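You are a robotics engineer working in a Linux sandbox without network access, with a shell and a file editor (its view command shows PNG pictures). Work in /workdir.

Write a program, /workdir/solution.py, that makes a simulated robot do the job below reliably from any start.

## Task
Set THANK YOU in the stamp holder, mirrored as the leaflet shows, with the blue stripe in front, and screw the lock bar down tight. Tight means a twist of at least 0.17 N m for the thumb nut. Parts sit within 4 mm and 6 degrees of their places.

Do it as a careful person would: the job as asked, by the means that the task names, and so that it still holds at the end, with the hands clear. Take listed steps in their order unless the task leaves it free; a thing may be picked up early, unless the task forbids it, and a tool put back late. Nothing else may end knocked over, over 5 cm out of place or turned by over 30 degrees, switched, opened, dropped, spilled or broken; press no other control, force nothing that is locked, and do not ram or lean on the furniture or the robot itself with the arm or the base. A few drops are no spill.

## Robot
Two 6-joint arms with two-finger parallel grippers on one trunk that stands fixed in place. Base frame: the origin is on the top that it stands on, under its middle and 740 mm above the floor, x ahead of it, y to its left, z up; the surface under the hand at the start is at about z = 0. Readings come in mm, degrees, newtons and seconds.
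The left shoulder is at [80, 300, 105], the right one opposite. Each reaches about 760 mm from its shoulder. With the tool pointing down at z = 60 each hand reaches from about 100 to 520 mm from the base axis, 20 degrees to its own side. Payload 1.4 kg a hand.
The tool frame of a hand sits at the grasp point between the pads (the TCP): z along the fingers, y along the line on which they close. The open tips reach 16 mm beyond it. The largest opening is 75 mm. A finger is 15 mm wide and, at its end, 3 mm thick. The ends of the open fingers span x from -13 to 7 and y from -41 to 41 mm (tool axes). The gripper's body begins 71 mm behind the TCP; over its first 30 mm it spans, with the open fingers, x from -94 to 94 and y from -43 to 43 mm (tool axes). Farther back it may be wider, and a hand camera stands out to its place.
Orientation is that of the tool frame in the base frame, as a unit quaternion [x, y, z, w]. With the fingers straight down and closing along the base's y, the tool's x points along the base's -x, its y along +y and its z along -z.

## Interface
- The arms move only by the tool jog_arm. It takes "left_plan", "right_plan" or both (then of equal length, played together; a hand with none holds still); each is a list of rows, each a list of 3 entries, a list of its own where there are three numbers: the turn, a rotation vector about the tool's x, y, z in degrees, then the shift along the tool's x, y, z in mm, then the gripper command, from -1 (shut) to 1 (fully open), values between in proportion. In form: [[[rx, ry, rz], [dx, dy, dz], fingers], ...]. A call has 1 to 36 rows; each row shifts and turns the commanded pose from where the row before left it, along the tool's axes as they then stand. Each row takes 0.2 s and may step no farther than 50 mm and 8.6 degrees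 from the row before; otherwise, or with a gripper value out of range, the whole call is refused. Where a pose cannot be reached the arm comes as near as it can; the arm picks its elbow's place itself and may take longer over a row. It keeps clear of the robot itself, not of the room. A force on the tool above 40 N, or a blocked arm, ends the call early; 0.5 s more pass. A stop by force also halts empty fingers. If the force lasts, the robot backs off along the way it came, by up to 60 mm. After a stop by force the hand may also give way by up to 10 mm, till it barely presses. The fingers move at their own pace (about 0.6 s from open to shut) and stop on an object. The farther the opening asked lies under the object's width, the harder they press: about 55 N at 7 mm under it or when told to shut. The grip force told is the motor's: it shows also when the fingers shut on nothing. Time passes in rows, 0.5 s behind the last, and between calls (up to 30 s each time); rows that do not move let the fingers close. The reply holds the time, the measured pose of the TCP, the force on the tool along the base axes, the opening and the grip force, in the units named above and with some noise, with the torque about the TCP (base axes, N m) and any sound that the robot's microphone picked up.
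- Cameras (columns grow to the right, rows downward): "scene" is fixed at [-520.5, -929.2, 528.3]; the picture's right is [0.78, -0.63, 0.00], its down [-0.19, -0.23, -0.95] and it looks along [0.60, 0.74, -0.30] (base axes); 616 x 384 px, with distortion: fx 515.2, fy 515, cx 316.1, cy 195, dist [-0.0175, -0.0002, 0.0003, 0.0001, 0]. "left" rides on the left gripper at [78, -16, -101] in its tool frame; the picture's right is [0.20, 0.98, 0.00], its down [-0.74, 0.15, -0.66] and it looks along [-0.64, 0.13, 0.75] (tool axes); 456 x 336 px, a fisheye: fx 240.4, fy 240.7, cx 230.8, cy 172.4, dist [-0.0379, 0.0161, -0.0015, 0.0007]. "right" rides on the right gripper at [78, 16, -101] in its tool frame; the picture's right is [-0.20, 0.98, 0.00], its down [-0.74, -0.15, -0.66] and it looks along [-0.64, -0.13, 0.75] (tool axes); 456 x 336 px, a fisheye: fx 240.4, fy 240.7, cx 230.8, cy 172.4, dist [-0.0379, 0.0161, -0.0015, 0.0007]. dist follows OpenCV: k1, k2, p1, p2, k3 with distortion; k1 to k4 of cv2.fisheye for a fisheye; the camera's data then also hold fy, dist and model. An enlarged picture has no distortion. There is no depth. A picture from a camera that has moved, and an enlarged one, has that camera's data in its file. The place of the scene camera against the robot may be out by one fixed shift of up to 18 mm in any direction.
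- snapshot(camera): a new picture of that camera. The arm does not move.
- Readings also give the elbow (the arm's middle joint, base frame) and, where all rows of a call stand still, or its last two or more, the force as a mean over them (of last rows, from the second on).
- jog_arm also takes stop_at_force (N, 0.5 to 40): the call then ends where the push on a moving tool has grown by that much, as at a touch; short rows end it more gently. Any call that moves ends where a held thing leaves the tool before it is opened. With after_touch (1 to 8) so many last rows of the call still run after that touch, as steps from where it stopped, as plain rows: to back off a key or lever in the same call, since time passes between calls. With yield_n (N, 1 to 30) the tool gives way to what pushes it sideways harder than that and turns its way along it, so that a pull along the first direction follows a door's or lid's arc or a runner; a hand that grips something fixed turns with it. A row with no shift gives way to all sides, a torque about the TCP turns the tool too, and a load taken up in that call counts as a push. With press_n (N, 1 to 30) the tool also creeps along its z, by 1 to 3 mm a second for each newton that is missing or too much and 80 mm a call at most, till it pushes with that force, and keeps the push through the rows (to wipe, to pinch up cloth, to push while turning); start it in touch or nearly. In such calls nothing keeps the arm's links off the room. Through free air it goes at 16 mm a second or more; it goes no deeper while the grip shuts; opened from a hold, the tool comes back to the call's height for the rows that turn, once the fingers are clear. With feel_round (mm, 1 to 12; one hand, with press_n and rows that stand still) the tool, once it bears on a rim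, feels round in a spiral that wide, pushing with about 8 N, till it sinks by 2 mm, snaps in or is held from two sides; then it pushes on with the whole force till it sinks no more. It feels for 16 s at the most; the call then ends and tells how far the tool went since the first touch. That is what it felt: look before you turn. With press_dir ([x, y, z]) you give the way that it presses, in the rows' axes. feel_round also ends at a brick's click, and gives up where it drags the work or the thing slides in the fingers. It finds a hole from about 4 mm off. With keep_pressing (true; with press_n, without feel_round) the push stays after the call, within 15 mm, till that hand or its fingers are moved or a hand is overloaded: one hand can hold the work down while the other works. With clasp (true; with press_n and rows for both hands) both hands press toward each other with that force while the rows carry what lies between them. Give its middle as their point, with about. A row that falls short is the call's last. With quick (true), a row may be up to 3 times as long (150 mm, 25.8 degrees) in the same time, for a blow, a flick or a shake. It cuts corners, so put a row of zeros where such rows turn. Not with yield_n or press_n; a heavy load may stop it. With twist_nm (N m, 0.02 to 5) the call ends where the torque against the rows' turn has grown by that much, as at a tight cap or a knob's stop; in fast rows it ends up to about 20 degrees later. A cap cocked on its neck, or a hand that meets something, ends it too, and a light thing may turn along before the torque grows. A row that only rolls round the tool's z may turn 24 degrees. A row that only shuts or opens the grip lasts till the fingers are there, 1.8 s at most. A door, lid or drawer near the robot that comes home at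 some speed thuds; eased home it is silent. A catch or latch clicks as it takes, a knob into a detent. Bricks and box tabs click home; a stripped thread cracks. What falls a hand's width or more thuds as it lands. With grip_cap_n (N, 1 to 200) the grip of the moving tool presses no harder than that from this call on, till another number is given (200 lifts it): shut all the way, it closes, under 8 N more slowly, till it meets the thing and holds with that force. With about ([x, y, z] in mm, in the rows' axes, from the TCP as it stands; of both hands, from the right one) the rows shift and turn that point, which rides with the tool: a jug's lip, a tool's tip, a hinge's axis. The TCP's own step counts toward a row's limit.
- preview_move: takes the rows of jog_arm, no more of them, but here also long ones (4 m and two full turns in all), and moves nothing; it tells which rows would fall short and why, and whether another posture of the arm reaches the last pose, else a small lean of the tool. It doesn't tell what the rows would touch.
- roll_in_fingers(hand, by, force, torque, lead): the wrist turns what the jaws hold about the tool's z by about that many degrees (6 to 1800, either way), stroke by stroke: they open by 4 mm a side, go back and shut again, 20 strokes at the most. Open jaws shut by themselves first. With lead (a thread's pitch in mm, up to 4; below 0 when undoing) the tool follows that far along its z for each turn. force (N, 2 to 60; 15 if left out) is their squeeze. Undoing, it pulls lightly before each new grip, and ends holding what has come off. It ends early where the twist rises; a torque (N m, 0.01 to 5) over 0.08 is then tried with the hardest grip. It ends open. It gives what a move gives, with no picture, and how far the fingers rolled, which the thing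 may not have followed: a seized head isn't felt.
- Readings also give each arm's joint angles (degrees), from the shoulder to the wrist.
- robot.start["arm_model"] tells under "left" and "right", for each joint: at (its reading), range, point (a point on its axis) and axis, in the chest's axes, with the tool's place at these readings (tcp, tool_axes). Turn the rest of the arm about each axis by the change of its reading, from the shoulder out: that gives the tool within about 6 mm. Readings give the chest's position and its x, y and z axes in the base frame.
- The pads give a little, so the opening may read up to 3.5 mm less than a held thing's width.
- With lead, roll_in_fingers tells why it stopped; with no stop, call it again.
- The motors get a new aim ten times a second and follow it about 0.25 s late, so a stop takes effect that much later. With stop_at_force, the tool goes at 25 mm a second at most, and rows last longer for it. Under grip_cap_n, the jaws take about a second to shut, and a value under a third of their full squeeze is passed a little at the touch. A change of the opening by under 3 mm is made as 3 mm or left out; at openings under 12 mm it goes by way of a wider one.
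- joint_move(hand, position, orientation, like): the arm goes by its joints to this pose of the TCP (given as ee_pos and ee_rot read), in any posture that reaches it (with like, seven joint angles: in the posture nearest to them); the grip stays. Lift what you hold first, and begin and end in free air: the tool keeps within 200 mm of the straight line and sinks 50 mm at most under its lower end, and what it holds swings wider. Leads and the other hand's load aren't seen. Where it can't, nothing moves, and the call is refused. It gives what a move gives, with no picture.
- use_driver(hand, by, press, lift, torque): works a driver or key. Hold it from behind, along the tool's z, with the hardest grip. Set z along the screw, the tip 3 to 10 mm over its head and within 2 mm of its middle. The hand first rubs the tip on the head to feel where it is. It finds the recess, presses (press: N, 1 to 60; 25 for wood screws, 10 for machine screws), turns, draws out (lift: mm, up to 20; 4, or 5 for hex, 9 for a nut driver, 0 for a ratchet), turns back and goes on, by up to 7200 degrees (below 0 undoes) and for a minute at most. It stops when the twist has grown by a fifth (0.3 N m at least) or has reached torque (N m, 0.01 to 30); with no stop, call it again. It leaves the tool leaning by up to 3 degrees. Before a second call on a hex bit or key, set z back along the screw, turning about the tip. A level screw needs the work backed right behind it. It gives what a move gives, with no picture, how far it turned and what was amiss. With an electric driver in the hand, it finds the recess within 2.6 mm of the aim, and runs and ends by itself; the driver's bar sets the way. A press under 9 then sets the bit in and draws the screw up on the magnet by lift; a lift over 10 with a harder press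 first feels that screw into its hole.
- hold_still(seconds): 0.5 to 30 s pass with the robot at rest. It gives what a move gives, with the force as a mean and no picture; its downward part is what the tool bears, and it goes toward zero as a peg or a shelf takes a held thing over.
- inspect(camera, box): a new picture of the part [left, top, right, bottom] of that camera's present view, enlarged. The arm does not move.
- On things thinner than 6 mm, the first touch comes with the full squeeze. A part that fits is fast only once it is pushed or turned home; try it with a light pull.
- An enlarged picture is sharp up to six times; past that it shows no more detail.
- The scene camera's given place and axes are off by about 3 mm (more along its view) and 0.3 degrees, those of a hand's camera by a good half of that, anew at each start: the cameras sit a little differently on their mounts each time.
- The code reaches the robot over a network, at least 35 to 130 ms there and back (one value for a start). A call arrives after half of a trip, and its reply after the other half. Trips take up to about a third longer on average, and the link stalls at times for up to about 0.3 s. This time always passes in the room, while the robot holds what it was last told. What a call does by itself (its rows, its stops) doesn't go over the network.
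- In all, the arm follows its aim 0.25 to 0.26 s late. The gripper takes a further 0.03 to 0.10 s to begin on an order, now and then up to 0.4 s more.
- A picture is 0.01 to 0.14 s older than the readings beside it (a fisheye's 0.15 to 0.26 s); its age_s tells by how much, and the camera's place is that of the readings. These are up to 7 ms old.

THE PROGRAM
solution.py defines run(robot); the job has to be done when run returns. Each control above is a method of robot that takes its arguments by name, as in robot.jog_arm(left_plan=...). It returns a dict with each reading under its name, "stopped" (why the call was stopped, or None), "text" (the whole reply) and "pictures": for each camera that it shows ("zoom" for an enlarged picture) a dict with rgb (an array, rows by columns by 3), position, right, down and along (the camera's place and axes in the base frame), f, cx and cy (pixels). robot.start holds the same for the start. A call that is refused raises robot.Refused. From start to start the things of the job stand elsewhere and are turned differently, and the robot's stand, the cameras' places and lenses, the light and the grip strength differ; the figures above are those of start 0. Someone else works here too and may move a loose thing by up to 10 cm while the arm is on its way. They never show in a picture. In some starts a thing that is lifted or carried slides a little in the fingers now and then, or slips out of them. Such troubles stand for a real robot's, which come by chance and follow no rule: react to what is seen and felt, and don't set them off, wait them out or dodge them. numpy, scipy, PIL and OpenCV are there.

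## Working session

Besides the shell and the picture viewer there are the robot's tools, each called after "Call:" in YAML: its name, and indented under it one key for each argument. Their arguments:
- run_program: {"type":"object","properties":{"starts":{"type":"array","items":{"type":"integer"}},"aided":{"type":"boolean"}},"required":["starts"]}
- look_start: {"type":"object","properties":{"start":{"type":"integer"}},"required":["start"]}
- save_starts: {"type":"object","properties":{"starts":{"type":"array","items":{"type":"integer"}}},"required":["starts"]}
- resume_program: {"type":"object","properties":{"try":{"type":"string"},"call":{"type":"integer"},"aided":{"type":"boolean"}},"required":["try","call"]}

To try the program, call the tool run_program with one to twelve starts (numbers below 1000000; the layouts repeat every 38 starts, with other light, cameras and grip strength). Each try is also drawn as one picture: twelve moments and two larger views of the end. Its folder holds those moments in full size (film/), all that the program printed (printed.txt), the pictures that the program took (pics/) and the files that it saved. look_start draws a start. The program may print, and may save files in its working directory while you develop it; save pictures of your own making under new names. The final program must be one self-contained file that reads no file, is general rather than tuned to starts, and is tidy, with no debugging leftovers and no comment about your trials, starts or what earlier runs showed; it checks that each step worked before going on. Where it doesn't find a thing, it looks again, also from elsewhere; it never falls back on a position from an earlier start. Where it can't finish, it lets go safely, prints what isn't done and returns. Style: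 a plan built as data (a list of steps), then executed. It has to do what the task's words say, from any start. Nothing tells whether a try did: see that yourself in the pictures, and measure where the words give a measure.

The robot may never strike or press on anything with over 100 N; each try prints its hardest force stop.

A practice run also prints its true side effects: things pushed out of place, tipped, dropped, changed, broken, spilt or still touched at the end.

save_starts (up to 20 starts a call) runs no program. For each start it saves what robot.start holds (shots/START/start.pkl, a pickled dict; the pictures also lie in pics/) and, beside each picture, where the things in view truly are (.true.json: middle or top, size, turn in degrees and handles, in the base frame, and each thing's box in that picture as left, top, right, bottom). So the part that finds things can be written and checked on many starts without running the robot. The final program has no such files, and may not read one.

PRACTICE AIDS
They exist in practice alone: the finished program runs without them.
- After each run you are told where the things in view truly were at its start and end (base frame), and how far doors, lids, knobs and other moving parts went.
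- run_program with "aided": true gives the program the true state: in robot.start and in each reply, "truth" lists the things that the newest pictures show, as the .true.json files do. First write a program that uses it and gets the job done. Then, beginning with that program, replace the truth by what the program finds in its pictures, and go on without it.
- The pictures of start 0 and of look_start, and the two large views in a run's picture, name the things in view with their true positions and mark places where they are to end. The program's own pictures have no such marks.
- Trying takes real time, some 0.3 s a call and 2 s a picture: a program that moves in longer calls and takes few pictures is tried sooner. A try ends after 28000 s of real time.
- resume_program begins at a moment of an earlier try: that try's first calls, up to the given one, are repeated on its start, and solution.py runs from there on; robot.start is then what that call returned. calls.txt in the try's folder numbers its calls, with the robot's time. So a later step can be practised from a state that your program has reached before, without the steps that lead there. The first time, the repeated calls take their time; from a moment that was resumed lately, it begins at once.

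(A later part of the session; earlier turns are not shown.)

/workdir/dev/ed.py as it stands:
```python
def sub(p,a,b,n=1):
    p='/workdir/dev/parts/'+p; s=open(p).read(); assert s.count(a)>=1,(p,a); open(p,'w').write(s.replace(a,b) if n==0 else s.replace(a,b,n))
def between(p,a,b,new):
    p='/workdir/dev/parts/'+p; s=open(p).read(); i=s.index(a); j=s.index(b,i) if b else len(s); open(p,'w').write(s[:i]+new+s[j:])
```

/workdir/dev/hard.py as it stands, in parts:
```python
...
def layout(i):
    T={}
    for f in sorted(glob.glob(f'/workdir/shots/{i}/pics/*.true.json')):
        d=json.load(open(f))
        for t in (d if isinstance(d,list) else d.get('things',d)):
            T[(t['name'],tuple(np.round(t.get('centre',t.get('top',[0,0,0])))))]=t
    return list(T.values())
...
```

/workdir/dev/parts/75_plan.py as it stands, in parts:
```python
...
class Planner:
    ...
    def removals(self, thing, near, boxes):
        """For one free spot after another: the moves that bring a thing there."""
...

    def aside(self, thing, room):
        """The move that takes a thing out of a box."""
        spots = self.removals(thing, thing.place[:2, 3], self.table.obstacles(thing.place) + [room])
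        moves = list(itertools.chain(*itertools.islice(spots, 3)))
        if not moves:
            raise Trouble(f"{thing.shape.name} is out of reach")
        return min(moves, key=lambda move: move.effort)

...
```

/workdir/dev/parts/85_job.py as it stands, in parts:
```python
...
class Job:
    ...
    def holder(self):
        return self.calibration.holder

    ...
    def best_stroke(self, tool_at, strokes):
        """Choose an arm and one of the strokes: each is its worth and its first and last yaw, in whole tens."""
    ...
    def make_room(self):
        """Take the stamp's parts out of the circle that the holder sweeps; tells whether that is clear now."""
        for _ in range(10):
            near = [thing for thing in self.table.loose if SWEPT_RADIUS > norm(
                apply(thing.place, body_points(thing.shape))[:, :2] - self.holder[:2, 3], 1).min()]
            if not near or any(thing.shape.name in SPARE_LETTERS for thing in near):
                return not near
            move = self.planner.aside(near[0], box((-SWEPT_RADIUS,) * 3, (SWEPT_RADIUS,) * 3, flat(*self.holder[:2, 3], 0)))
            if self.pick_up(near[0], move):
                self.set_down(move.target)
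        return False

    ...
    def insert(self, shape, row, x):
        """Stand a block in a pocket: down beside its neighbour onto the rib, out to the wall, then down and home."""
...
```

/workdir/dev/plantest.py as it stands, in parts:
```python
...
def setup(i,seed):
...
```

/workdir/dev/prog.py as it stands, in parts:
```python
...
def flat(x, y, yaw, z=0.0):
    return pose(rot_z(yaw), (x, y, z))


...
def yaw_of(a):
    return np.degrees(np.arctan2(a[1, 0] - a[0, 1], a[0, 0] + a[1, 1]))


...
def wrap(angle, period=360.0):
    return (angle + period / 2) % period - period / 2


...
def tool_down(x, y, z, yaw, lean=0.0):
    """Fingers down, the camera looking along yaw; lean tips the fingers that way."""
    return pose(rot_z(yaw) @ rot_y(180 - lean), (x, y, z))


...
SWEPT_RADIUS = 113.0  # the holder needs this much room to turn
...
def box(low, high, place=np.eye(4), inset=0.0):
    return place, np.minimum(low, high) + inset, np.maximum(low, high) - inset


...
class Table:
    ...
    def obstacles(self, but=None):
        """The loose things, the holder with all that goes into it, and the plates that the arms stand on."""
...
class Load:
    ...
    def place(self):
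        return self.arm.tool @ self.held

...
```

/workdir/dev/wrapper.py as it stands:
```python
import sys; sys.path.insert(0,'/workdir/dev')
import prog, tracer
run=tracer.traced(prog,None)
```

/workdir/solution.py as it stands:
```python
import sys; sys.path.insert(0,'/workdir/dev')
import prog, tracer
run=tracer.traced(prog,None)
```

```bash
cd /workdir && python - <<'EOF'
import sys; sys.path.insert(0,'dev')
from ed import *
sub('85_job.py',"""            move = self.planner.aside(near[0], box((-SWEPT_RADIUS,) * 3, (SWEPT_RADIUS,) * 3, flat(*self.holder[:2, 3], 0)))
""","""            move = self.planner.aside(near[0], self.holder[:2, 3], SWEPT_RADIUS)
""")
between('75_plan.py',"    def aside(","        if not moves:",'''    def aside(self, thing, middle, radius):
        """The move that takes a thing out of a circle."""
        room = box((-radius, -radius, 0), (radius, radius, 5), flat(*middle, 0))
        spots = self.removals(thing, thing.place[:2, 3], self.table.obstacles(thing.place) + [room])
        moves = list(itertools.chain(*itertools.islice(filter(None, spots), 3)))
''')
EOF
python dev/build.py; grep -n -A6 "^def box" dev/parts/*.py; cat > dev/roomtest.py <<'EOF'
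import sys; sys.path.insert(0,'/workdir/dev')
from plantest import *
import functools
for i in range(38):
    j=setup(i,0)
    t=[t for t in hard.layout(i) if t['name']=='stamp holder'][0]; j.calibration.mean[-1]=t['yaw']
    miss=P.wrap(P.FRONT_YAW-P.yaw_of(j.holder))
    if abs(miss)<25: continue
    log=[]
    def pick(th,m): log.append('%s->%s %s'%(th.shape.name,m.target[:2,3].round(),'%.1f'%m.effort)); th.place=m.target; return True
    j.pick_up=pick; j.set_down=lambda p:None
    try: ok=j.make_room()
    except P.Trouble as e: ok=str(e)
    rr=lambda yaw,lift=0.:j.holder@P.tool_down(0,0,P.FLOOR+7+lift,yaw)@P.PAD
    try: a,s,e=j.best_stroke(rr,[(abs(miss)-abs(P.wrap(miss-turn)),s,s+turn) for s in(0,180) for turn in range(-220,221,10)]); st=(a.name,s,e)
    except P.Trouble as e: st=str(e)
    print(i,'miss %.0f'%miss,ok,st,log,flush=True)
EOF
timeout 570 python dev/roomtest.py
```

```text
dev/parts/20_view.py:127:def box_edges(low, high, eye, outline, fold, steps, chamfer=0.0):
dev/parts/20_view.py-128-    """The edges of a box that can be seen from eye; its top edges may have a chamfer."""
dev/parts/20_view.py-129-    ends, edges = np.array([low, high], float), []
dev/parts/20_view.py-130-    for axis, first, second in itertools.product(range(3), (0, 1), (0, 1)):
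dev/parts/20_view.py-131-        i, j = (axis + 1) % 3, (axis + 2) % 3
dev/parts/20_view.py-132-        a, faces = ends[0].copy(), np.eye(3)[[i, j]] * [[2 * first - 1], [2 * second - 1]]
dev/parts/20_view.py-133-        a[[i, j]] = ends[first, i], ends[second, j]
--
dev/parts/30_shapes.py:15:def box(low, high, place=np.eye(4), inset=0.0):
dev/parts/30_shapes.py-16-    return place, np.minimum(low, high) + inset, np.maximum(low, high) - inset
dev/parts/30_shapes.py-17-
dev/parts/30_shapes.py-18-
dev/parts/30_shapes.py-19-class Holder:
dev/parts/30_shapes.py-20-    rough, depth_error, turn_error = .2, .001, (.1, .1, .1)
dev/parts/30_shapes.py-21-    low, high = (-90, -51.8, 2), (90, 44.85, FLOOR)
1 miss 174 True ('left', 180, 340) ['bar->[410. 225.] 0.4']
18 miss -179 True ('left', 180, 350) ['heart->[160.  25.] 0.0']
22 miss 168 True ('left', 180, 330) []
28 miss -175 True ('left', 0, -170) ['T->[385. 350.] 0.0', 'O->[185. 600.] 0.0', 'bar->[460. 425.] 0.1']
30 miss -175 True ('left', 180, 350) ['T->[210.   0.] 0.0', 'bar->[ 360. -125.] 0.1']
31 miss -89 True ('left', 0, -90) ['nut->[ 310. -100.] 0.0']
34 miss 74 True ('left', 0, 70) []
```

View /tmp/a.png

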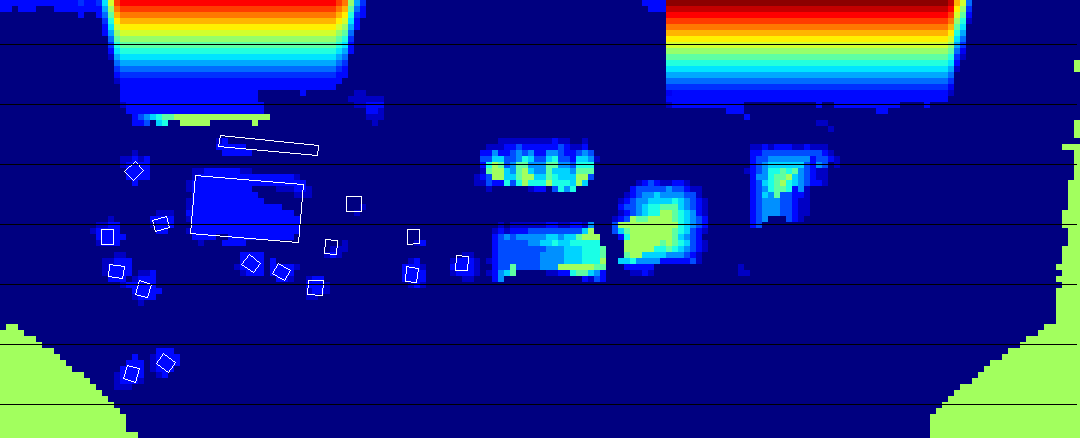

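```bash
cd /workdir && cat dev/ends.py; python dev/ends.py 048
```

```text
"""first and last film frame of runs, side by side: ends.py PREFIX -> /tmp/a.png"""
import sys,glob,cv2,numpy as np
runs=[r for a in sys.argv[1:] for r in sorted(glob.glob('/workdir/runs/%s'%(a if '_' in a else a+'_*')))]
ims=[]
for r in runs:
    fs=sorted(glob.glob(r+'/film/*')); a,b=[cv2.resize(cv2.imread(f),(400,250),interpolation=cv2.INTER_AREA) for f in (fs[0],fs[-1])]
    cv2.putText(a,r.split('/')[-1],(4,16),0,.55,(0,0,255),2); ims.append(np.hstack([a,b]))
ims+=[ims[0]*0]*(len(ims)%2)
cv2.imwrite('/tmp/a.png',np.vstack([np.hstack(ims[k:k+2]) for k in range(0,len(ims),2)]))
```

View /tmp/a.png

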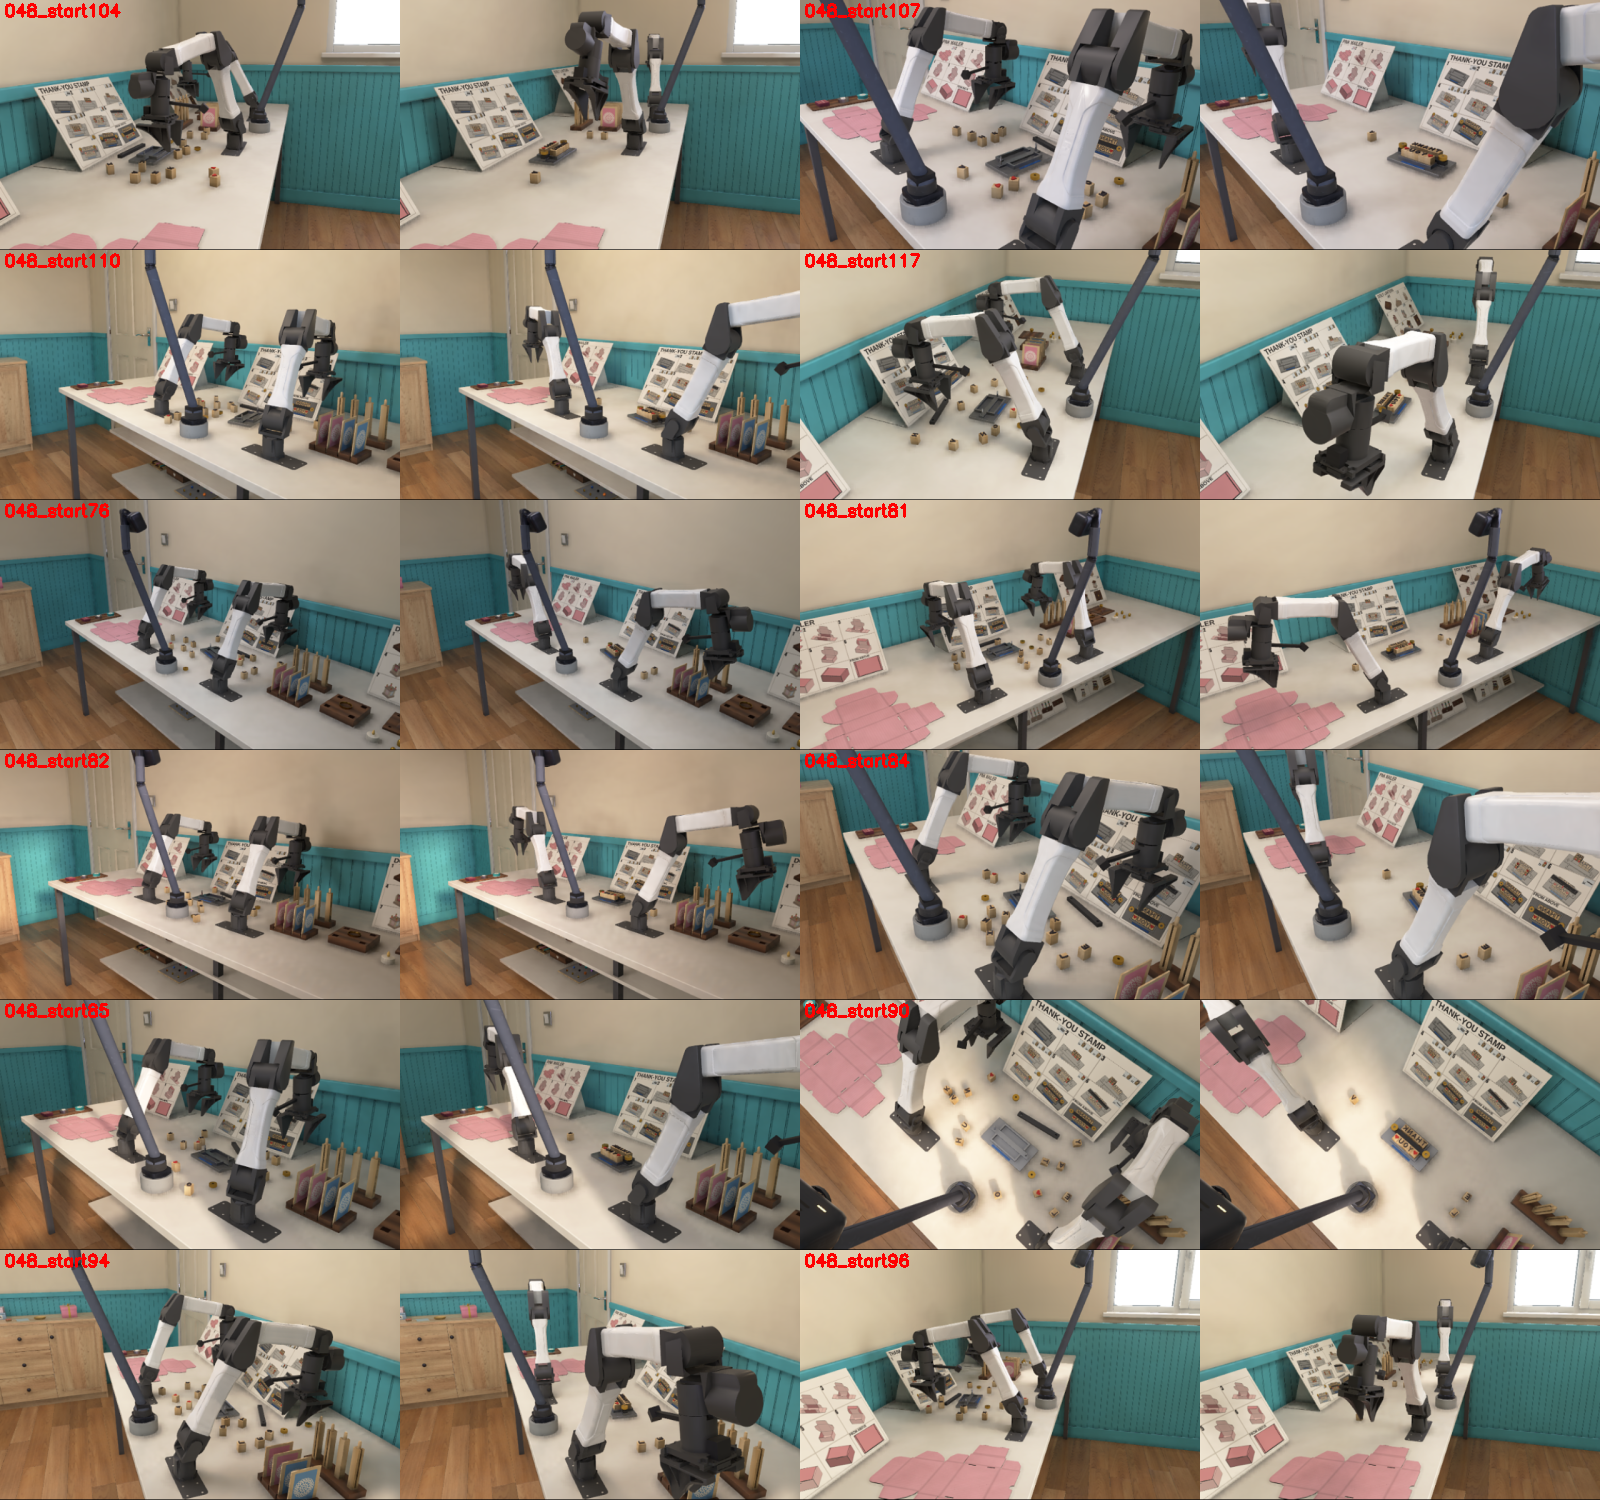

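```bash
cd /workdir && cat dev/parts/10_geometry.py dev/parts/60_arm.py
```

```text
"""Set THANK YOU in the stamp holder and screw the lock bar down.

Lengths are in mm and angles in degrees; a pose is a 4 x 4 matrix.
"""
import contextlib
import functools
import itertools
import re
from dataclasses import dataclass

import cv2
import numpy as np
from scipy import ndimage
from scipy.linalg import block_diag
from scipy.spatial import ConvexHull
from scipy.spatial.transform import Rotation


class Trouble(Exception):
    """A step did not work."""


# ---------------------------------------------------------------- geometry

def rot_x(angle):
    c, s = np.cos(np.radians(angle)), np.sin(np.radians(angle))
    return np.array([[1, 0, 0], [0, c, -s], [0, s, c]])


def rot_y(angle):
    c, s = np.cos(np.radians(angle)), np.sin(np.radians(angle))
    return np.array([[c, 0, s], [0, 1, 0], [-s, 0, c]])


def rot_z(angle):
    c, s = np.cos(np.radians(angle)), np.sin(np.radians(angle))
    return np.array([[c, -s, 0], [s, c, 0], [0, 0, 1]])


def pose(rotation=None, position=(0, 0, 0)):
    result = np.eye(4)
    if rotation is not None:
        result[:3, :3] = rotation
    result[:3, 3] = position
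    return result


def shift(x=0.0, y=0.0, z=0.0):
    return pose(None, (x, y, z))


def flat(x, y, yaw, z=0.0):
    return pose(rot_z(yaw), (x, y, z))


def inv(a):
    return pose(a[:3, :3].T, -a[:3, :3].T @ a[:3, 3])


def apply(a, points):
    return np.asarray(points, float) @ a[:3, :3].T + a[:3, 3]


def from_vector(v):
    """Pose from a rotation vector followed by a shift."""
    return pose(cv2.Rodrigues(np.radians(np.array(v[:3], float)))[0], v[3:6])


def to_vector(a):
    return np.r_[np.degrees(Rotation.from_matrix(a[:3, :3]).as_rotvec()), a[:3, 3]]


def blend(a, b, share):
    turn = to_vector(inv(a) @ b)[:3] * share
    return pose(a[:3, :3] @ from_vector(np.r_[turn, 0, 0, 0])[:3, :3], a[:3, 3] + share * (b[:3, 3] - a[:3, 3]))


def yaw_of(a):
    return np.degrees(np.arctan2(a[1, 0] - a[0, 1], a[0, 0] + a[1, 1]))


def tilt_of(a):
    return np.degrees(np.arccos(np.clip(a[2, 2], -1, 1)))


def wrap(angle, period=360.0):
    return (angle + period / 2) % period - period / 2


def norm(v, axis=None):
    return np.linalg.norm(v, axis=axis)


def apart(a, b):
    """Distance of two poses along the table."""
    return norm(a[:2, 3] - b[:2, 3])


def corners(low, high):
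    return np.array(list(itertools.product(*zip(low, high))), float)


def bounds(shape, place, margin=0.0):
    return apply(place, corners(np.array(shape.low) - margin, np.array(shape.high) + margin))


def jacobian(function, x, step=1e-3):
    value = function(x)
    return value, np.array([(function(x + step * unit) - value) / step for unit in np.eye(len(x))]).T


# -------------------------------------------------------------- kinematics

SIDES = {"left": 1, "right": -1}
UPPER_ARM, FOREARM, FOREARM_BEND, WRIST = 264.0, 252.24, 13.76, 74.0
TOOL = np.array([44.0, 0.0, 166.4])
SHOULDER = np.array([20.0, 0.0, 105.0])
JOINT_LOW = np.array([-148, -88, 23, -88, 2, -118.0])      # the elbow is kept from stretching straight
JOINT_HIGH = np.array([173, 118, 175, 88, 178, 118.0])


def arm_foot(side):
    return np.array([60.0, 300.0 * side, 0.0])


def forward(side, q):
    swing, pitch = rot_z(-side * q[0]), rot_y(q[1] + q[2] + q[3])
    wrist = (SHOULDER + UPPER_ARM * rot_y(q[1])[:, 2] + FOREARM * rot_y(q[1] + q[2] - FOREARM_BEND)[:, 2]
             + WRIST * pitch[:, 2])
    rotation = swing @ pitch @ rot_x(-side * (q[4] - 90)) @ rot_z(-side * q[5])
    return pose(rotation, arm_foot(side) + swing @ wrist + rotation @ TOOL)


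def inverse(side, tool):
    """Joint angles for a tool pose, or None beyond the arm's length."""
    wrist = tool[:3, 3] - tool[:3, :3] @ TOOL - arm_foot(side)
    swing = np.degrees(np.arctan2(wrist[1], wrist[0]))
    m = rot_z(-swing) @ tool[:3, :3]
    sideways = -np.degrees(np.arcsin(np.clip(m[1, 2], -1, 1)))
    pitch = np.degrees(np.arctan2(m[0, 2], m[2, 2])) % 360
    roll = np.degrees(np.arctan2(m[1, 0], m[1, 1]))
    x, _, z = rot_z(-swing) @ wrist - SHOULDER - WRIST * rot_y(pitch)[:, 2]
    cosine = (x * x + z * z - UPPER_ARM ** 2 - FOREARM ** 2) / (2 * UPPER_ARM * FOREARM)
    if abs(cosine) > 1:
        return None
    bend = np.arccos(cosine)
    shoulder = np.degrees(np.arctan2(x, z) - np.arctan2(FOREARM * np.sin(bend), UPPER_ARM + FOREARM * cosine))
    elbow = np.degrees(bend) + FOREARM_BEND
    return np.array([-side * swing, shoulder, elbow, pitch - shoulder - elbow, 90 - side * sideways, -side * roll])


def joint_room(q):
    """How far the joint nearest to its end is from it."""
    return -99.0 if q is None else min((q - JOINT_LOW).min(), (JOINT_HIGH - q).min())


# Balls (middle and radius) round the left hand and its camera, in the tool's axes.
HAND_BALLS = np.array([(-4, 0, 4, 15), (-6, 0, -40, 26), (-38, 0, -85, 44), (-63, 0, -81, 46), (-6, 35, -82, 14),
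                       (0, -37, -76, 7), (90, -20, -122, 12), (78, -17, -109, 16)])
WRIST_RADIUS, ARM_RADIUS = 56, 42
# Rods (both ends and radius) round the left half of the trunk: the camera's pole, foot and head, and an arm's base.
TRUNK_RODS = np.array([(17, 0, 59, -145, 0, 460, 19), (-1, 0, 0, -1, 0, 39, 46), (-39, 0, 434, -39, 68, 434, 24),
                       (60, 300, 0, 60, 300, 92, 42), (60, 229, 34, 60, 371, 34, 40)])
# Points round the wrist and the motor that sticks out ahead of it, in the axes of the wrist's first link.
WRIST_POINTS = np.array([rot_x(angle) @ (x, 0, 36) for x in (35, -10, -55, -95) for angle in range(0, 360, 60)])
PARKED = np.array([-80, 25, 55, 85, 90, 0.0])       # the joint angles of an arm that waits


def upper_arm(side, q):
    """Shoulder and elbow."""
    swing = rot_z(-side * q[0])
    shoulder = arm_foot(side) + swing @ SHOULDER
    return shoulder, shoulder + UPPER_ARM * swing @ rot_y(q[1])[:, 2]


PARKED_RODS = {side: np.r_[np.hstack(upper_arm(side, PARKED)), ARM_RADIUS] for side in SIDES.values()}


def gap_to_robot(side, q):
    """About how far a hand is from where the robot will not let it go: the trunk and the upper arms."""
    tool, (shoulder, elbow) = forward(side, q), upper_arm(side, q)
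    wrist = elbow + FOREARM * rot_z(-side * q[0]) @ rot_y(q[1] + q[2] - FOREARM_BEND)[:, 2]
    balls = np.vstack([apply(tool, HAND_BALLS[:, :3] * (1, side, 1)), wrist])
    balls[:, 2] = np.maximum(balls[:, 2], 35)
    rods = np.vstack([TRUNK_RODS, TRUNK_RODS * (1, -1, 1, 1, -1, 1, 1), np.r_[shoulder, elbow, ARM_RADIUS], PARKED_RODS[-side]])
    offsets, runs = balls[:, None] - rods[:, :3], rods[:, 3:6] - rods[:, :3]
    along = np.clip((offsets * runs).sum(2) / (runs * runs).sum(1), 0, 1)
    return (norm(offsets - along[..., None] * runs, 2) - rods[:, 6] - np.r_[HAND_BALLS[:, 3], WRIST_RADIUS][:, None]).min()


def tool_down(x, y, z, yaw, lean=0.0):
    """Fingers down, the camera looking along yaw; lean tips the fingers that way."""
    return pose(rot_z(yaw) @ rot_y(180 - lean), (x, y, z))
# --------------------------------------------------------------------- arm

DRAG = np.array([.65, .9, .85, .85, .65, .9])          # a moving joint trails its aim by this much
BREAKAWAY = np.array([1.1, 1.9, -1.3, 1.2, -1.3, 1.1])  # a short push of this size just frees it
ALL_JOINTS, WRIST_JOINTS = np.ones(6), np.array([0, 0, 0, 1, 1, 1])
SAG = np.array([0, .2, .2, 0, 0, 0])                   # a joint at rest lies this much past its aim
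WIND_UP = np.array([.13, .07, .03, .08, .18, .15])     # the motor's turn against its link, per degree of lead
BACKLASH, TAUT = 0.13, 0.45                            # of the first joint, and the lead that takes it up
ROW_SHIFT, ROW_TURN, CALL_ROWS = 48.0, 8.3, 36
FULL_OPENING = 75.0


class Interrupted(Trouble):
    """The robot ended a move early."""


class Blocked(Trouble):
    """The arm cannot get there."""


def row_share(a, b):
    """The step between two poses, as a share of the longest row."""
    step = to_vector(inv(a) @ b)
    return max(norm(step[:3]) / ROW_TURN, norm(step[3:]) / ROW_SHIFT)


class Arm:
    """One arm: where it truly is, moves that allow for its friction, and its camera."""

    def __init__(self, robot, name, calibration):
        self.robot, self.name, self.side, self.calibration = robot, name, SIDES[name], calibration
        self.lens = robot.start["pictures"][name]
        self.q = np.delete(robot.start["arm_model"][name]["at"], 2)
        self.mount = inv(forward(self.side, self.q)) @ camera_pose(self.lens)
        self.aim, self.phase = None, 1
        self.opening, self.load = FULL_OPENING, None
        self.read(robot.start)

    # Where it is

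    def read(self, reply):
        q = np.delete(reply[self.name + "_joint angles"], 2)
        position, slope = jacobian(lambda v: forward(self.side, v)[:3, 3], q)
        self.note(q + slope.T @ np.linalg.solve(slope @ slope.T + np.eye(3), reply[self.name + "_ee_pos"] - position))
        self.width = reply[self.name + "_gripper_width"]
        self.reply = reply

    def note(self, motors):
        """The links' angles follow from the motors' and from how hard these push."""
        self.lead = np.zeros(6) if self.aim is None else inverse(self.side, self.aim) + SAG - motors
        q = motors - WIND_UP * np.clip(self.lead, -4, 4)
        q[0] -= BACKLASH * np.tanh(self.lead[0] / .08)
        self.calibration.moved(self.side, np.where(abs(q - self.q) > .05, q - self.q, 0))
        self.q = q

    def tool_at(self, q):
        return true_tool(self.side, q, self.calibration.error(self.side))

    @property
    def tool(self):
        return self.tool_at(self.q)

    def body_at(self, q, points):
        """Where these points of the hand are at these readings, and those of the wrist."""
        tool = self.tool_at(q)
        wrist = pose(rot_z(-self.side * q[0]) @ rot_y(q[1] + q[2] + q[3]), apply(tool, -TOOL))
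        return np.vstack([apply(tool, points), apply(wrist, WRIST_POINTS)])

    def joints_for(self, tool):
        """The readings at which the tool truly has this pose, or None."""
        error = self.calibration.error(self.side)
        q = inverse(self.side, inv(stand_of(self.side, error)) @ tool)
        return None if q is None else q - joint_error(q, error)

    def room(self, tool):
        return joint_room(self.joints_for(tool))

    def joints_near(self, tool):
        """Readings for this place of the tool, with the fingers tipped outward as far as the wrist needs."""
        radial = tool[:2, 3] - arm_foot(self.side)[:2]
        swing = rot_z(np.degrees(np.arctan2(radial[1], radial[0])))
        for lean in range(0, 60, 2):
            q = self.joints_for(pose(swing @ rot_y(-lean) @ swing.T @ tool[:3, :3], tool[:3, 3]))
            if q is not None and joint_room(np.r_[q[:5], 0]) > 1.5:
                return np.clip(q, JOINT_LOW + 1, JOINT_HIGH - 1)
        raise Blocked("out of reach")

    def above(self, tool, height):
        """Readings for the tool this much higher; well off the table, it veers aside where the robot is in its way."""
        options = [self.joints_near(shift(z=height) @ tool)]
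        for angle in range(0, 360, 45) if gap_to_robot(self.side, options[0]) < 20 else ():
            with contextlib.suppress(Blocked):
                options.append(self.joints_near(shift(*rot_z(angle)[:2, 0] * 1.2 * max(height - 25, 0), height) @ tool))
        return max(options, key=lambda q: gap_to_robot(self.side, q))

    def raised(self, tool, height, ahead=-np.inf):
        """Readings for the tool at least this high and this far ahead."""
        return self.joints_near(shift(max(ahead - tool[0, 3], 0), 0, max(height - tool[2, 3], 0)) @ tool)

    # Commands

    def find_aim(self):
        """Make the commanded pose known by commanding the present one."""
        self.aim = forward(self.side, np.clip(self.q - SAG, JOINT_LOW + .5, JOINT_HIGH - .5))
        self.read(self.robot.joint_move(hand=self.name, position=self.aim[:3, 3].tolist(),
                                        orientation=Rotation.from_matrix(self.aim[:3, :3]).as_quat().tolist()))

    def plan(self, rows):
        grip = float(np.clip(2 * self.opening / FULL_OPENING - 1, -1, 1))
        return {self.name + "_plan": [[list(map(float, row[:3])), list(map(float, row[3:])), grip] for row in rows]}

    def jog(self, rows, **options):
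        self.read(self.robot.jog_arm(**self.plan(rows), **options))
        mishap = re.search(r"out of reach|\w+ leant on something", self.reply["text"])
        if self.reply["stopped"] or mishap:
            self.aim = None
            raise Interrupted(self.reply["stopped"] or mishap[0])

    def passable(self, path):
        """Ask the robot through how many of these joint angles the arm could go before it meets the rest of it."""
        poses = [forward(self.side, np.clip(q, JOINT_LOW + .2, JOINT_HIGH - .2)) for q in path]
        rows = [to_vector(inv(a) @ b) for a, b in zip([self.aim] + poses, poses)]
        meeting = re.search(r"row (\d+): the arm would meet", self.robot.preview_move(**self.plan(rows))["text"])
        return int(meeting[1]) - 1 if meeting else len(path)

    def send(self, aims, **options):
        """Command these joint angles, one row each."""
        if self.aim is None:
            self.find_aim()
        rows = []
        for q in aims:
            start, end = self.aim, forward(self.side, np.clip(q, JOINT_LOW + .2, JOINT_HIGH - .2))
            count = int(row_share(start, end)) + 1
            for k in range(count):
                rows.append(np.round(to_vector(inv(self.aim) @ blend(start, end, (k + 1) / count)), 1))
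                self.aim = self.aim @ from_vector(rows[-1])
        for k in range(0, len(rows), CALL_ROWS):
            self.jog(rows[k:k + CALL_ROWS], **options)

    def follow(self, path, speed=0.8):
        """Pass through these joint angles, leading each joint by its drag."""
        points = [self.q]
        for q in path:
            start = points[-1]
            length = sum(row_share(forward(self.side, start + (q - start) * k / 4),
                                   forward(self.side, start + (q - start) * (k + 1) / 4)) for k in range(4))
            points += list(np.linspace(start, q, int(length / speed) + 2)[1:])
        aims, way = self.leading(points)
        self.send(aims + [aims[-1]] * 2 + [self.resting(points[-1], way[0])])
        self.tauten()

    def drag(self, path):
        """Pass through these joint angles, one row each, and keep on pulling."""
        aims, _ = self.leading([self.q] + path)
        self.send(aims + [aims[-1]] * 3)

    @staticmethod
    def leading(points):
        aims, way = [], np.zeros(6)
        for before, q in zip(points, points[1:]):
            way = np.where(abs(q - before) > .03, np.sign(q - before), way)
            aims.append(q - SAG + way * DRAG)
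        return aims, way

    def resting(self, q, way=0):
        """The aim that leaves the joints at rest there, with the first one's backlash taken up."""
        return q - SAG + np.eye(6)[0] * np.copysign(TAUT, way or self.lead[0])

    def tauten(self):
        if abs(self.lead[0]) < .12:
            self.send([self.resting(self.q)])

    def line_to(self, start, end):
        """Joint angles along a straight line of the tool, or None where it leaves the arm's reach."""
        count = int(2 * row_share(start, end)) + 1
        path = [self.joints_for(blend(start, end, (k + 1) / count)) for k in range(count)]
        return None if min(map(joint_room, path)) < 0 else path

    def slide(self, *poses, speed=0.8):
        lines = [self.line_to(a, b) for a, b in zip((self.tool,) + poses, poses)]
        if None in lines:
            raise Trouble("out of reach")
        self.follow(sum(lines, []), speed)

    def jiggle(self, path, joints=ALL_JOINTS, first=1.25, fading=7):
        """Pass through these joint angles with short pushes to and fro, which undo the friction and die away."""
        sizes = [1.05] * (len(path) - 1) + list(np.linspace(first, .7, fading))
        aims = []
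        for k, size in enumerate(sizes):
            q = path[min(k, len(path) - 1)] - SAG
            self.phase = -self.phase
            aims += [q + self.phase * size * joints * BREAKAWAY, q]
        self.send(aims + [self.resting(path[-1], 1)])
        self.tauten()

    def can_jiggle(self, tool):
        """Whether the rest of the robot leaves room for that at this pose of the tool."""
        return self.passable([self.joints_near(tool) + size * BREAKAWAY for size in (1.4, -1.4)]) == 2

    def ease(self, *poses, step=2.5, **options):
        """Move the tool slowly and exactly along straight lines; it gives way to what it meets."""
        path = []
        for start, end in zip((self.tool,) + poses, poses):
            count = int(norm(end[:3, 3] - start[:3, 3]) / step) + 1
            path += [self.joints_for(blend(start, end, (k + 1) / count)) for k in range(count)]
        if min(map(joint_room, path)) < 0:
            raise Trouble("out of reach")
        self.jiggle(path, **options)

    def miss(self, target, held=np.eye(4), q=None):
        """Turn and shift from a target to what rides on the tool, in the target's axes."""
        return to_vector(inv(target) @ self.tool_at(self.q if q is None else q) @ held)

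    def settle(self, target, held, tolerance, rounds=6):
        """Bring what rides on the tool to a target; by the wrist alone where that will do, as it is finer."""
        for _ in range(rounds):
            miss, slope = jacobian(lambda q: self.miss(target, held, q) / tolerance, self.q)
            if abs(miss).max() < 1:
                return True
            change = -np.linalg.pinv(slope * WRIST_JOINTS) @ miss
            if abs(miss + slope @ change).max() < .8 and joint_room(self.q + change) > 1:
                self.jiggle([self.q + change], WRIST_JOINTS)
            else:
                self.ease(target @ inv(held), step=6)
        return abs(self.miss(target, held) / tolerance).max() < 1

    def grip(self, opening, **options):
        self.opening = opening
        self.jog([np.zeros(6)] * 2, **options)

    # Its camera

    def view_of(self, picture):
        motors = inverse(self.side, camera_pose(picture) @ inv(self.mount))
        if motors is not None:
            self.note(motors)
        side, q, mount = self.side, self.q, self.mount

        def camera(state=None):
            error = (self.calibration.mean if state is None else state)[Calibration.part(side)]
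            return true_tool(side, q, error) @ mount @ from_vector(error[MOUNT])

        return View(picture, camera, inv(self.camera_on_tool), self.width)

    @property
    def camera_on_tool(self):
        return self.mount @ from_vector(self.calibration.error(self.side)[MOUNT])

    def snapshot(self):
        return self.view_of(self.robot.snapshot(camera=self.name)["pictures"][self.name])

    def zoom_box(self, points, tool=None):
        """The part of the camera's picture that shows these points, or None."""
        local = apply(inv((self.tool if tool is None else tool) @ self.camera_on_tool), points)
        pixels = project(self.lens, local)
        size = np.array(self.lens["rgb"].shape[1::-1])
        low, high = np.clip(pixels.min(0), 0, size), np.clip(pixels.max(0), 0, size)
        if (high - low).min() < 10 or local[:, 2].max() < 0:
            return None
        return [int(v) for v in np.r_[low, high]]

    def zoom(self, points):
        box = self.zoom_box(points)
        if box is None:
            return None
        return self.view_of(self.robot.inspect(camera=self.name, box=box)["pictures"]["zoom"])
```

```bash
cd /workdir && cat dev/parts/80_look.py; sed -n 296,301p dev/parts/85_job.py
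```

```text
# ----------------------------------------------------------------- looking

def in_camera(view, boxes):
    to_camera = inv(view.camera())
    return [(to_camera @ place, low, high) for place, low, high in boxes]


def square(centre, half):
    return corners((*(centre - half), 0), (*(centre + half), Block.relief))


class Load:
    """A thing in the fingers; its pose is kept against the hand's camera."""

    def __init__(self, arm, shape, held):
        self.arm, self.shape, self.taken, self.width = arm, shape, held, arm.width
        self.local = inv(arm.camera_on_tool) @ held
        self.cov = np.diag(np.array([.35, .7, .5, .8, 1.2, .9]) ** 2)

    @property
    def held(self):
        return self.arm.camera_on_tool @ self.local

    @property
    def place(self):
        return self.arm.tool @ self.held

    def is_there(self):
        return self.arm.width > self.width - 6

    def look(self):
        """Measure how it sits in the fingers; tells whether it could be made out."""
        arm, shape = self.arm, self.shape
        if not self.is_there():
            raise Trouble("it slipped out")
        view = arm.zoom(bounds(shape, self.place, 10))
        view.hand = view.hand_mask(0, -3)
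        fingers = [box((-20, side * (arm.width / 2 - .4), -30), (8, side * (arm.width / 2 + 9), 16.5), view.tool)
                   for side in (-1, 1)]
        across = abs(self.held[1, :3])
        spread = np.r_[1.5 + 2.5 * across, 3 - across]
        sight = fit_shape(view, shape, self.local, 1.5, .4 * spread, fingers)
        for reach in (4, 10):
            shifted = fit_shape(view, shape, self.local, reach, spread * reach / 4, fingers, starts=reach)
            sight = shifted if shifted.score > sight.score + .05 else sight
            if sight.score > .42:
                break
        if sight.score < .3:
            return False
        change = to_vector(inv(self.local) @ sight.pose)
        if change @ np.linalg.solve(self.cov + sight.cov, change) > 20:
            self.cov += np.diag(np.r_[.3 + 6 * across, 4 - 3.7 * across] ** 2)
        gain = self.cov @ np.linalg.inv(self.cov + sight.cov)
        self.local = self.local @ from_vector(gain @ change)
        self.cov += np.diag(np.r_[.05 + .15 * across, .1 - .05 * across] ** 2) - gain @ self.cov
        return True


class Eyes:
    """Looks through the hands' cameras, and keeps the table and the calibration up to date."""

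    def __init__(self, table):
        self.table, self.calibration, self.has_holder = table, table.calibration, False

    def find_holder(self, arm, view, centre, half):
        """Look for the holder by its stripe."""
        guesses = holder_guesses(view, centre, half)
        for pair in zip(guesses[::2], guesses[1::2]):
            close = arm.zoom(np.vstack([bounds(HOLDER, guess, 10) for guess in pair]))
            if close is None:
                continue
            to_camera = inv(close.camera())
            sights = [fit_shape(close, HOLDER, to_camera @ guess, 12, (4, 4, 4, 10, 10, 20),
                                [box(t.shape.low, t.shape.high, to_camera @ guess @ t.place) for t in self.table.fitted], 3)
                      for guess in pair]
            sight = max(sights, key=lambda s: s.score)
            if sight.score < .42 or sight.shown < .3:
                continue
            if self.has_holder and self.calibration.observe(close, sight, 6, ITSELF) is not None:
                return True
            before = self.calibration.mean.copy(), self.calibration.cov.copy()
            self.calibration.reset_holder(close.camera() @ sight.pose)
            if self.calibration.observe(close, sight, 6, ITSELF) is not None:
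                self.has_holder = True
                return True
            self.calibration.mean, self.calibration.cov = before
        return False

    def see_holder(self, arm, covers=(), reach=5):
        """Measure the hand's place against the holder; tells whether that could be made out."""
        holder = self.calibration.holder
        view = arm.zoom(bounds(HOLDER, holder, 12))
        if view is not None:
            covers = in_camera(view, list(covers) + self.table.fitted_boxes() + self.table.loose_boxes())
            sight = fit_shape(view, HOLDER, inv(view.camera()) @ holder, reach, (1, 1, 1, 6, 6, 6), covers, starts=2)
            sight.cov /= max(sight.shown, .1) ** 2
            if sight.score > .3 and self.calibration.observe(view, sight, 5, ITSELF) is not None:
                return True
            self.calibration.loosen_holder(2, 1)
            if sight.score > .5 and sight.shown > .6:
                self.calibration.loosen_arm(arm.side)
            if sight.score > .42 and self.calibration.observe(view, sight, 6, ITSELF) is not None:
                return True
        return self.find_holder(arm, arm.snapshot(), holder[:2, 3], 220)

    def see_part(self, arm, shape, part, covers=()):
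        """Measure the hand's place against a stud or a nut with this pose in the holder; tells whether it is there."""
        place = self.calibration.holder @ part
        view = arm.zoom(bounds(shape, place, 9))
        if view is None:
            return False
        sight = fit_shape(view, shape, inv(view.camera()) @ place, 4, (.3, .3, .3, 2, 2, 2), in_camera(view, covers), starts=3)
        if sight.score < .55 or sight.shown < .8:
            return False
        self.calibration.loosen_holder(.7, 0)
        return self.calibration.observe(view, sight, 5, part) is not None

    def see_blocks(self, arm, blocks):
        """Measure how far along its row each of these fitted blocks stands; gives those seen to sit properly."""
        holder, seated = self.calibration.holder, []
        view = blocks and arm.zoom(np.vstack([bounds(block.shape, holder @ block.place, 14) for block in blocks]))
        for block in blocks if view else ():
            hiding = self.table.holder_boxes() + self.table.fitted_boxes(block.place)
            for x in block.place[0, 3] + np.array([0, 6, -6, 12, -12]):
                guess = shift(np.clip(x, 10 - POCKET_END, POCKET_END - 10), block.place[1, 3], FLOOR)
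                beside = [box(block.shape.low, block.shape.high, holder @ guess @ shift(20.5 * side), .3)
                          for side in {np.sign(other.place[0, 3] - block.place[0, 3]) for other in self.table.fitted
                                       if other is not block and apart(other.place, block.place) < 27}]
                sight = fit_shape(view, block.shape, inv(view.camera()) @ holder @ guess, 4, (2, 2, 3, 3, 2, 3),
                                  in_camera(view, hiding + beside), 3)
                off = to_vector(inv(holder @ guess) @ standing(view.camera(), block.shape, sight, FLOOR))
                likeness, shape, turn = read_glyph(view, sight.pose)
                if likeness > .7 and shape is block.shape and turn % (360 / shape.turns) == 0 \
                        and abs(off[4]) < 2.4 and abs(off[2]) < 5:
                    block.place = guess @ shift(off[3])
                    seated.append(block)
                    break
        return seated

    def see_bars(self, arm, view, centre, half):
        """View and sight of the bar, wherever a dark strip turns out to be it."""
        for guess in bar_guesses(view, centre, half):
            close = arm.zoom(bounds(BAR, guess, 20))
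            if close is not None:
                sight, shape = max(((fit_shape(close, shape, inv(close.camera()) @ guess, 10, (2, 2, 4, 6, 6, 6), starts=2), shape)
                                    for shape in [BAR] + FALLEN[BAR] * bool(self.table.chart)), key=lambda fit: fit[0].score)
                if sight.score > .42 and sight.shown > .5:
                    yield close, shape, sight

    def known_in(self, view, loose=True):
        """Shape and pose, in a camera's axes, of the known things."""
        to_camera = inv(view.camera())
        return ([(thing.shape, to_camera @ self.calibration.holder @ thing.place) for thing in self.table.fitted]
                + [(thing.shape, to_camera @ thing.place) for thing in self.table.loose if loose])

    def see_small_things(self, arm, centre, half):
        """View, shape and sight of the blocks and nuts in a square of the table, as far as they show well."""
        view = arm.zoom(square(centre, half))
        if view is None:
            return []
        if arm.load:
            view.fill(view.hand, bounds(arm.load.shape, arm.load.local, 3))
        found, chart, camera = blocks_in(view, centre, half + 20), self.table.chart, view.camera()
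        for finder in (any_nuts_in, fallen_blocks_in) if chart else ():
            found += finder(view, centre, half + 20, [(shape, sight.pose) for shape, sight in found] + self.known_in(view, False))
        if not chart:
            found += nuts_in(view, centre, half + 20)
        return [(view, shape, sight) for shape, sight in found
                if view.f > sight.pose[2, 3] and camera[2, 3] > .53 * norm(sight.pose[:3, 3])
                and not (chart and chart.hides(camera[:3, 3], (camera @ sight.pose)[:2, 3]))]

    def measure(self, arm, shape, place, reach=5):
        """The exact place of a thing that lies about there, or None."""
        view = arm.zoom(bounds(shape, place, 2 * reach))
        if view is None:
            return None
        covers = in_camera(view, self.table.loose_boxes(place) + self.table.holder_boxes())
        sight = fit_shape(view, shape, inv(view.camera()) @ place, reach, (2, 2, 4, 5, 5, 5), covers, starts=3)
        return self.calibration.observe(view, sight, 7) if sight.score > .4 else None

    def take_in(self, found):
        """Note what a close look has shown, in place of what was thought to lie there; gives those things."""
        things = []
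        for view, shape, sight in found:
            if not self.table.on_holder(standing(view.camera(), shape, sight)) and self.calibration.observe(view, sight, 7) is not None:
                things.append(self.table.note(shape, standing(view.camera(), shape, sight), 2 + sight.score))
                self.table.forget(things[-1].place, but=things[-1])
        return things

    def look_over(self, arm, centre, half):
        return self.take_in(self.see_small_things(arm, centre, half))

    def look_round(self, arm, point, for_bar):
        """Look closely at whatever shows near a point that no known thing accounts for."""
        view = arm.snapshot()
        if for_bar:
            return self.take_in(list(self.see_bars(arm, view, point, 260)))
        spots = [spot for spot in spots_in(view, 300, self.known_in(view))
                 if not self.table.chart.hides(view.camera()[:3, 3], spot) and not self.table.on_holder(shift(*spot))]
        for spot in sorted(spots, key=lambda spot: norm(spot - point))[:5]:
            self.look_over(arm, spot, 45)

    def scan(self, arm, seen):
        """Search all that a raised camera shows; adds the camera, shape and sight of what it finds to seen."""
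        view = arm.snapshot()
        below = view.camera()[:2, 3]
        self.find_holder(arm, view, below, 400)
        known = [standing(camera(), shape, sight)[:2, 3] for camera, shape, sight in seen]
        spots = [spot for spot in spots_in(view, 360) if sum(norm(spot - place) < 25 for place in known) < 2]
        found = list(self.see_bars(arm, view, below, 420))
        for _ in range(5):
            if spots:
                group = np.array([spot for spot in spots if abs(spot - spots[0]).max() < 120])
                centre = (group.min(0) + group.max(0)) / 2
                found += self.see_small_things(arm, centre, 125)
                spots = [spot for spot in spots[1:] if abs(spot - centre).max() > 100]
        for close, shape, sight in found:
            if not self.table.on_holder(standing(close.camera(), shape, sight)) and \
                    self.calibration.observe(close, sight, 7) is not None:
                seen.append((close.camera, shape, sight))
        return view
            self.table.note(load.shape, flat(*load.place[:2, 3], yaw_of(load.place)), 10)
        else:
            self.left_at = place[:2, 3]
        self.let_go(5)

    def fetch(self, shape, goals, lift, away=0):
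```

```bash
cd /workdir && cp dev/prog.py dev/versions/v049.py && cp dev/wrapper.py solution.py
```

```text
(no output)
```

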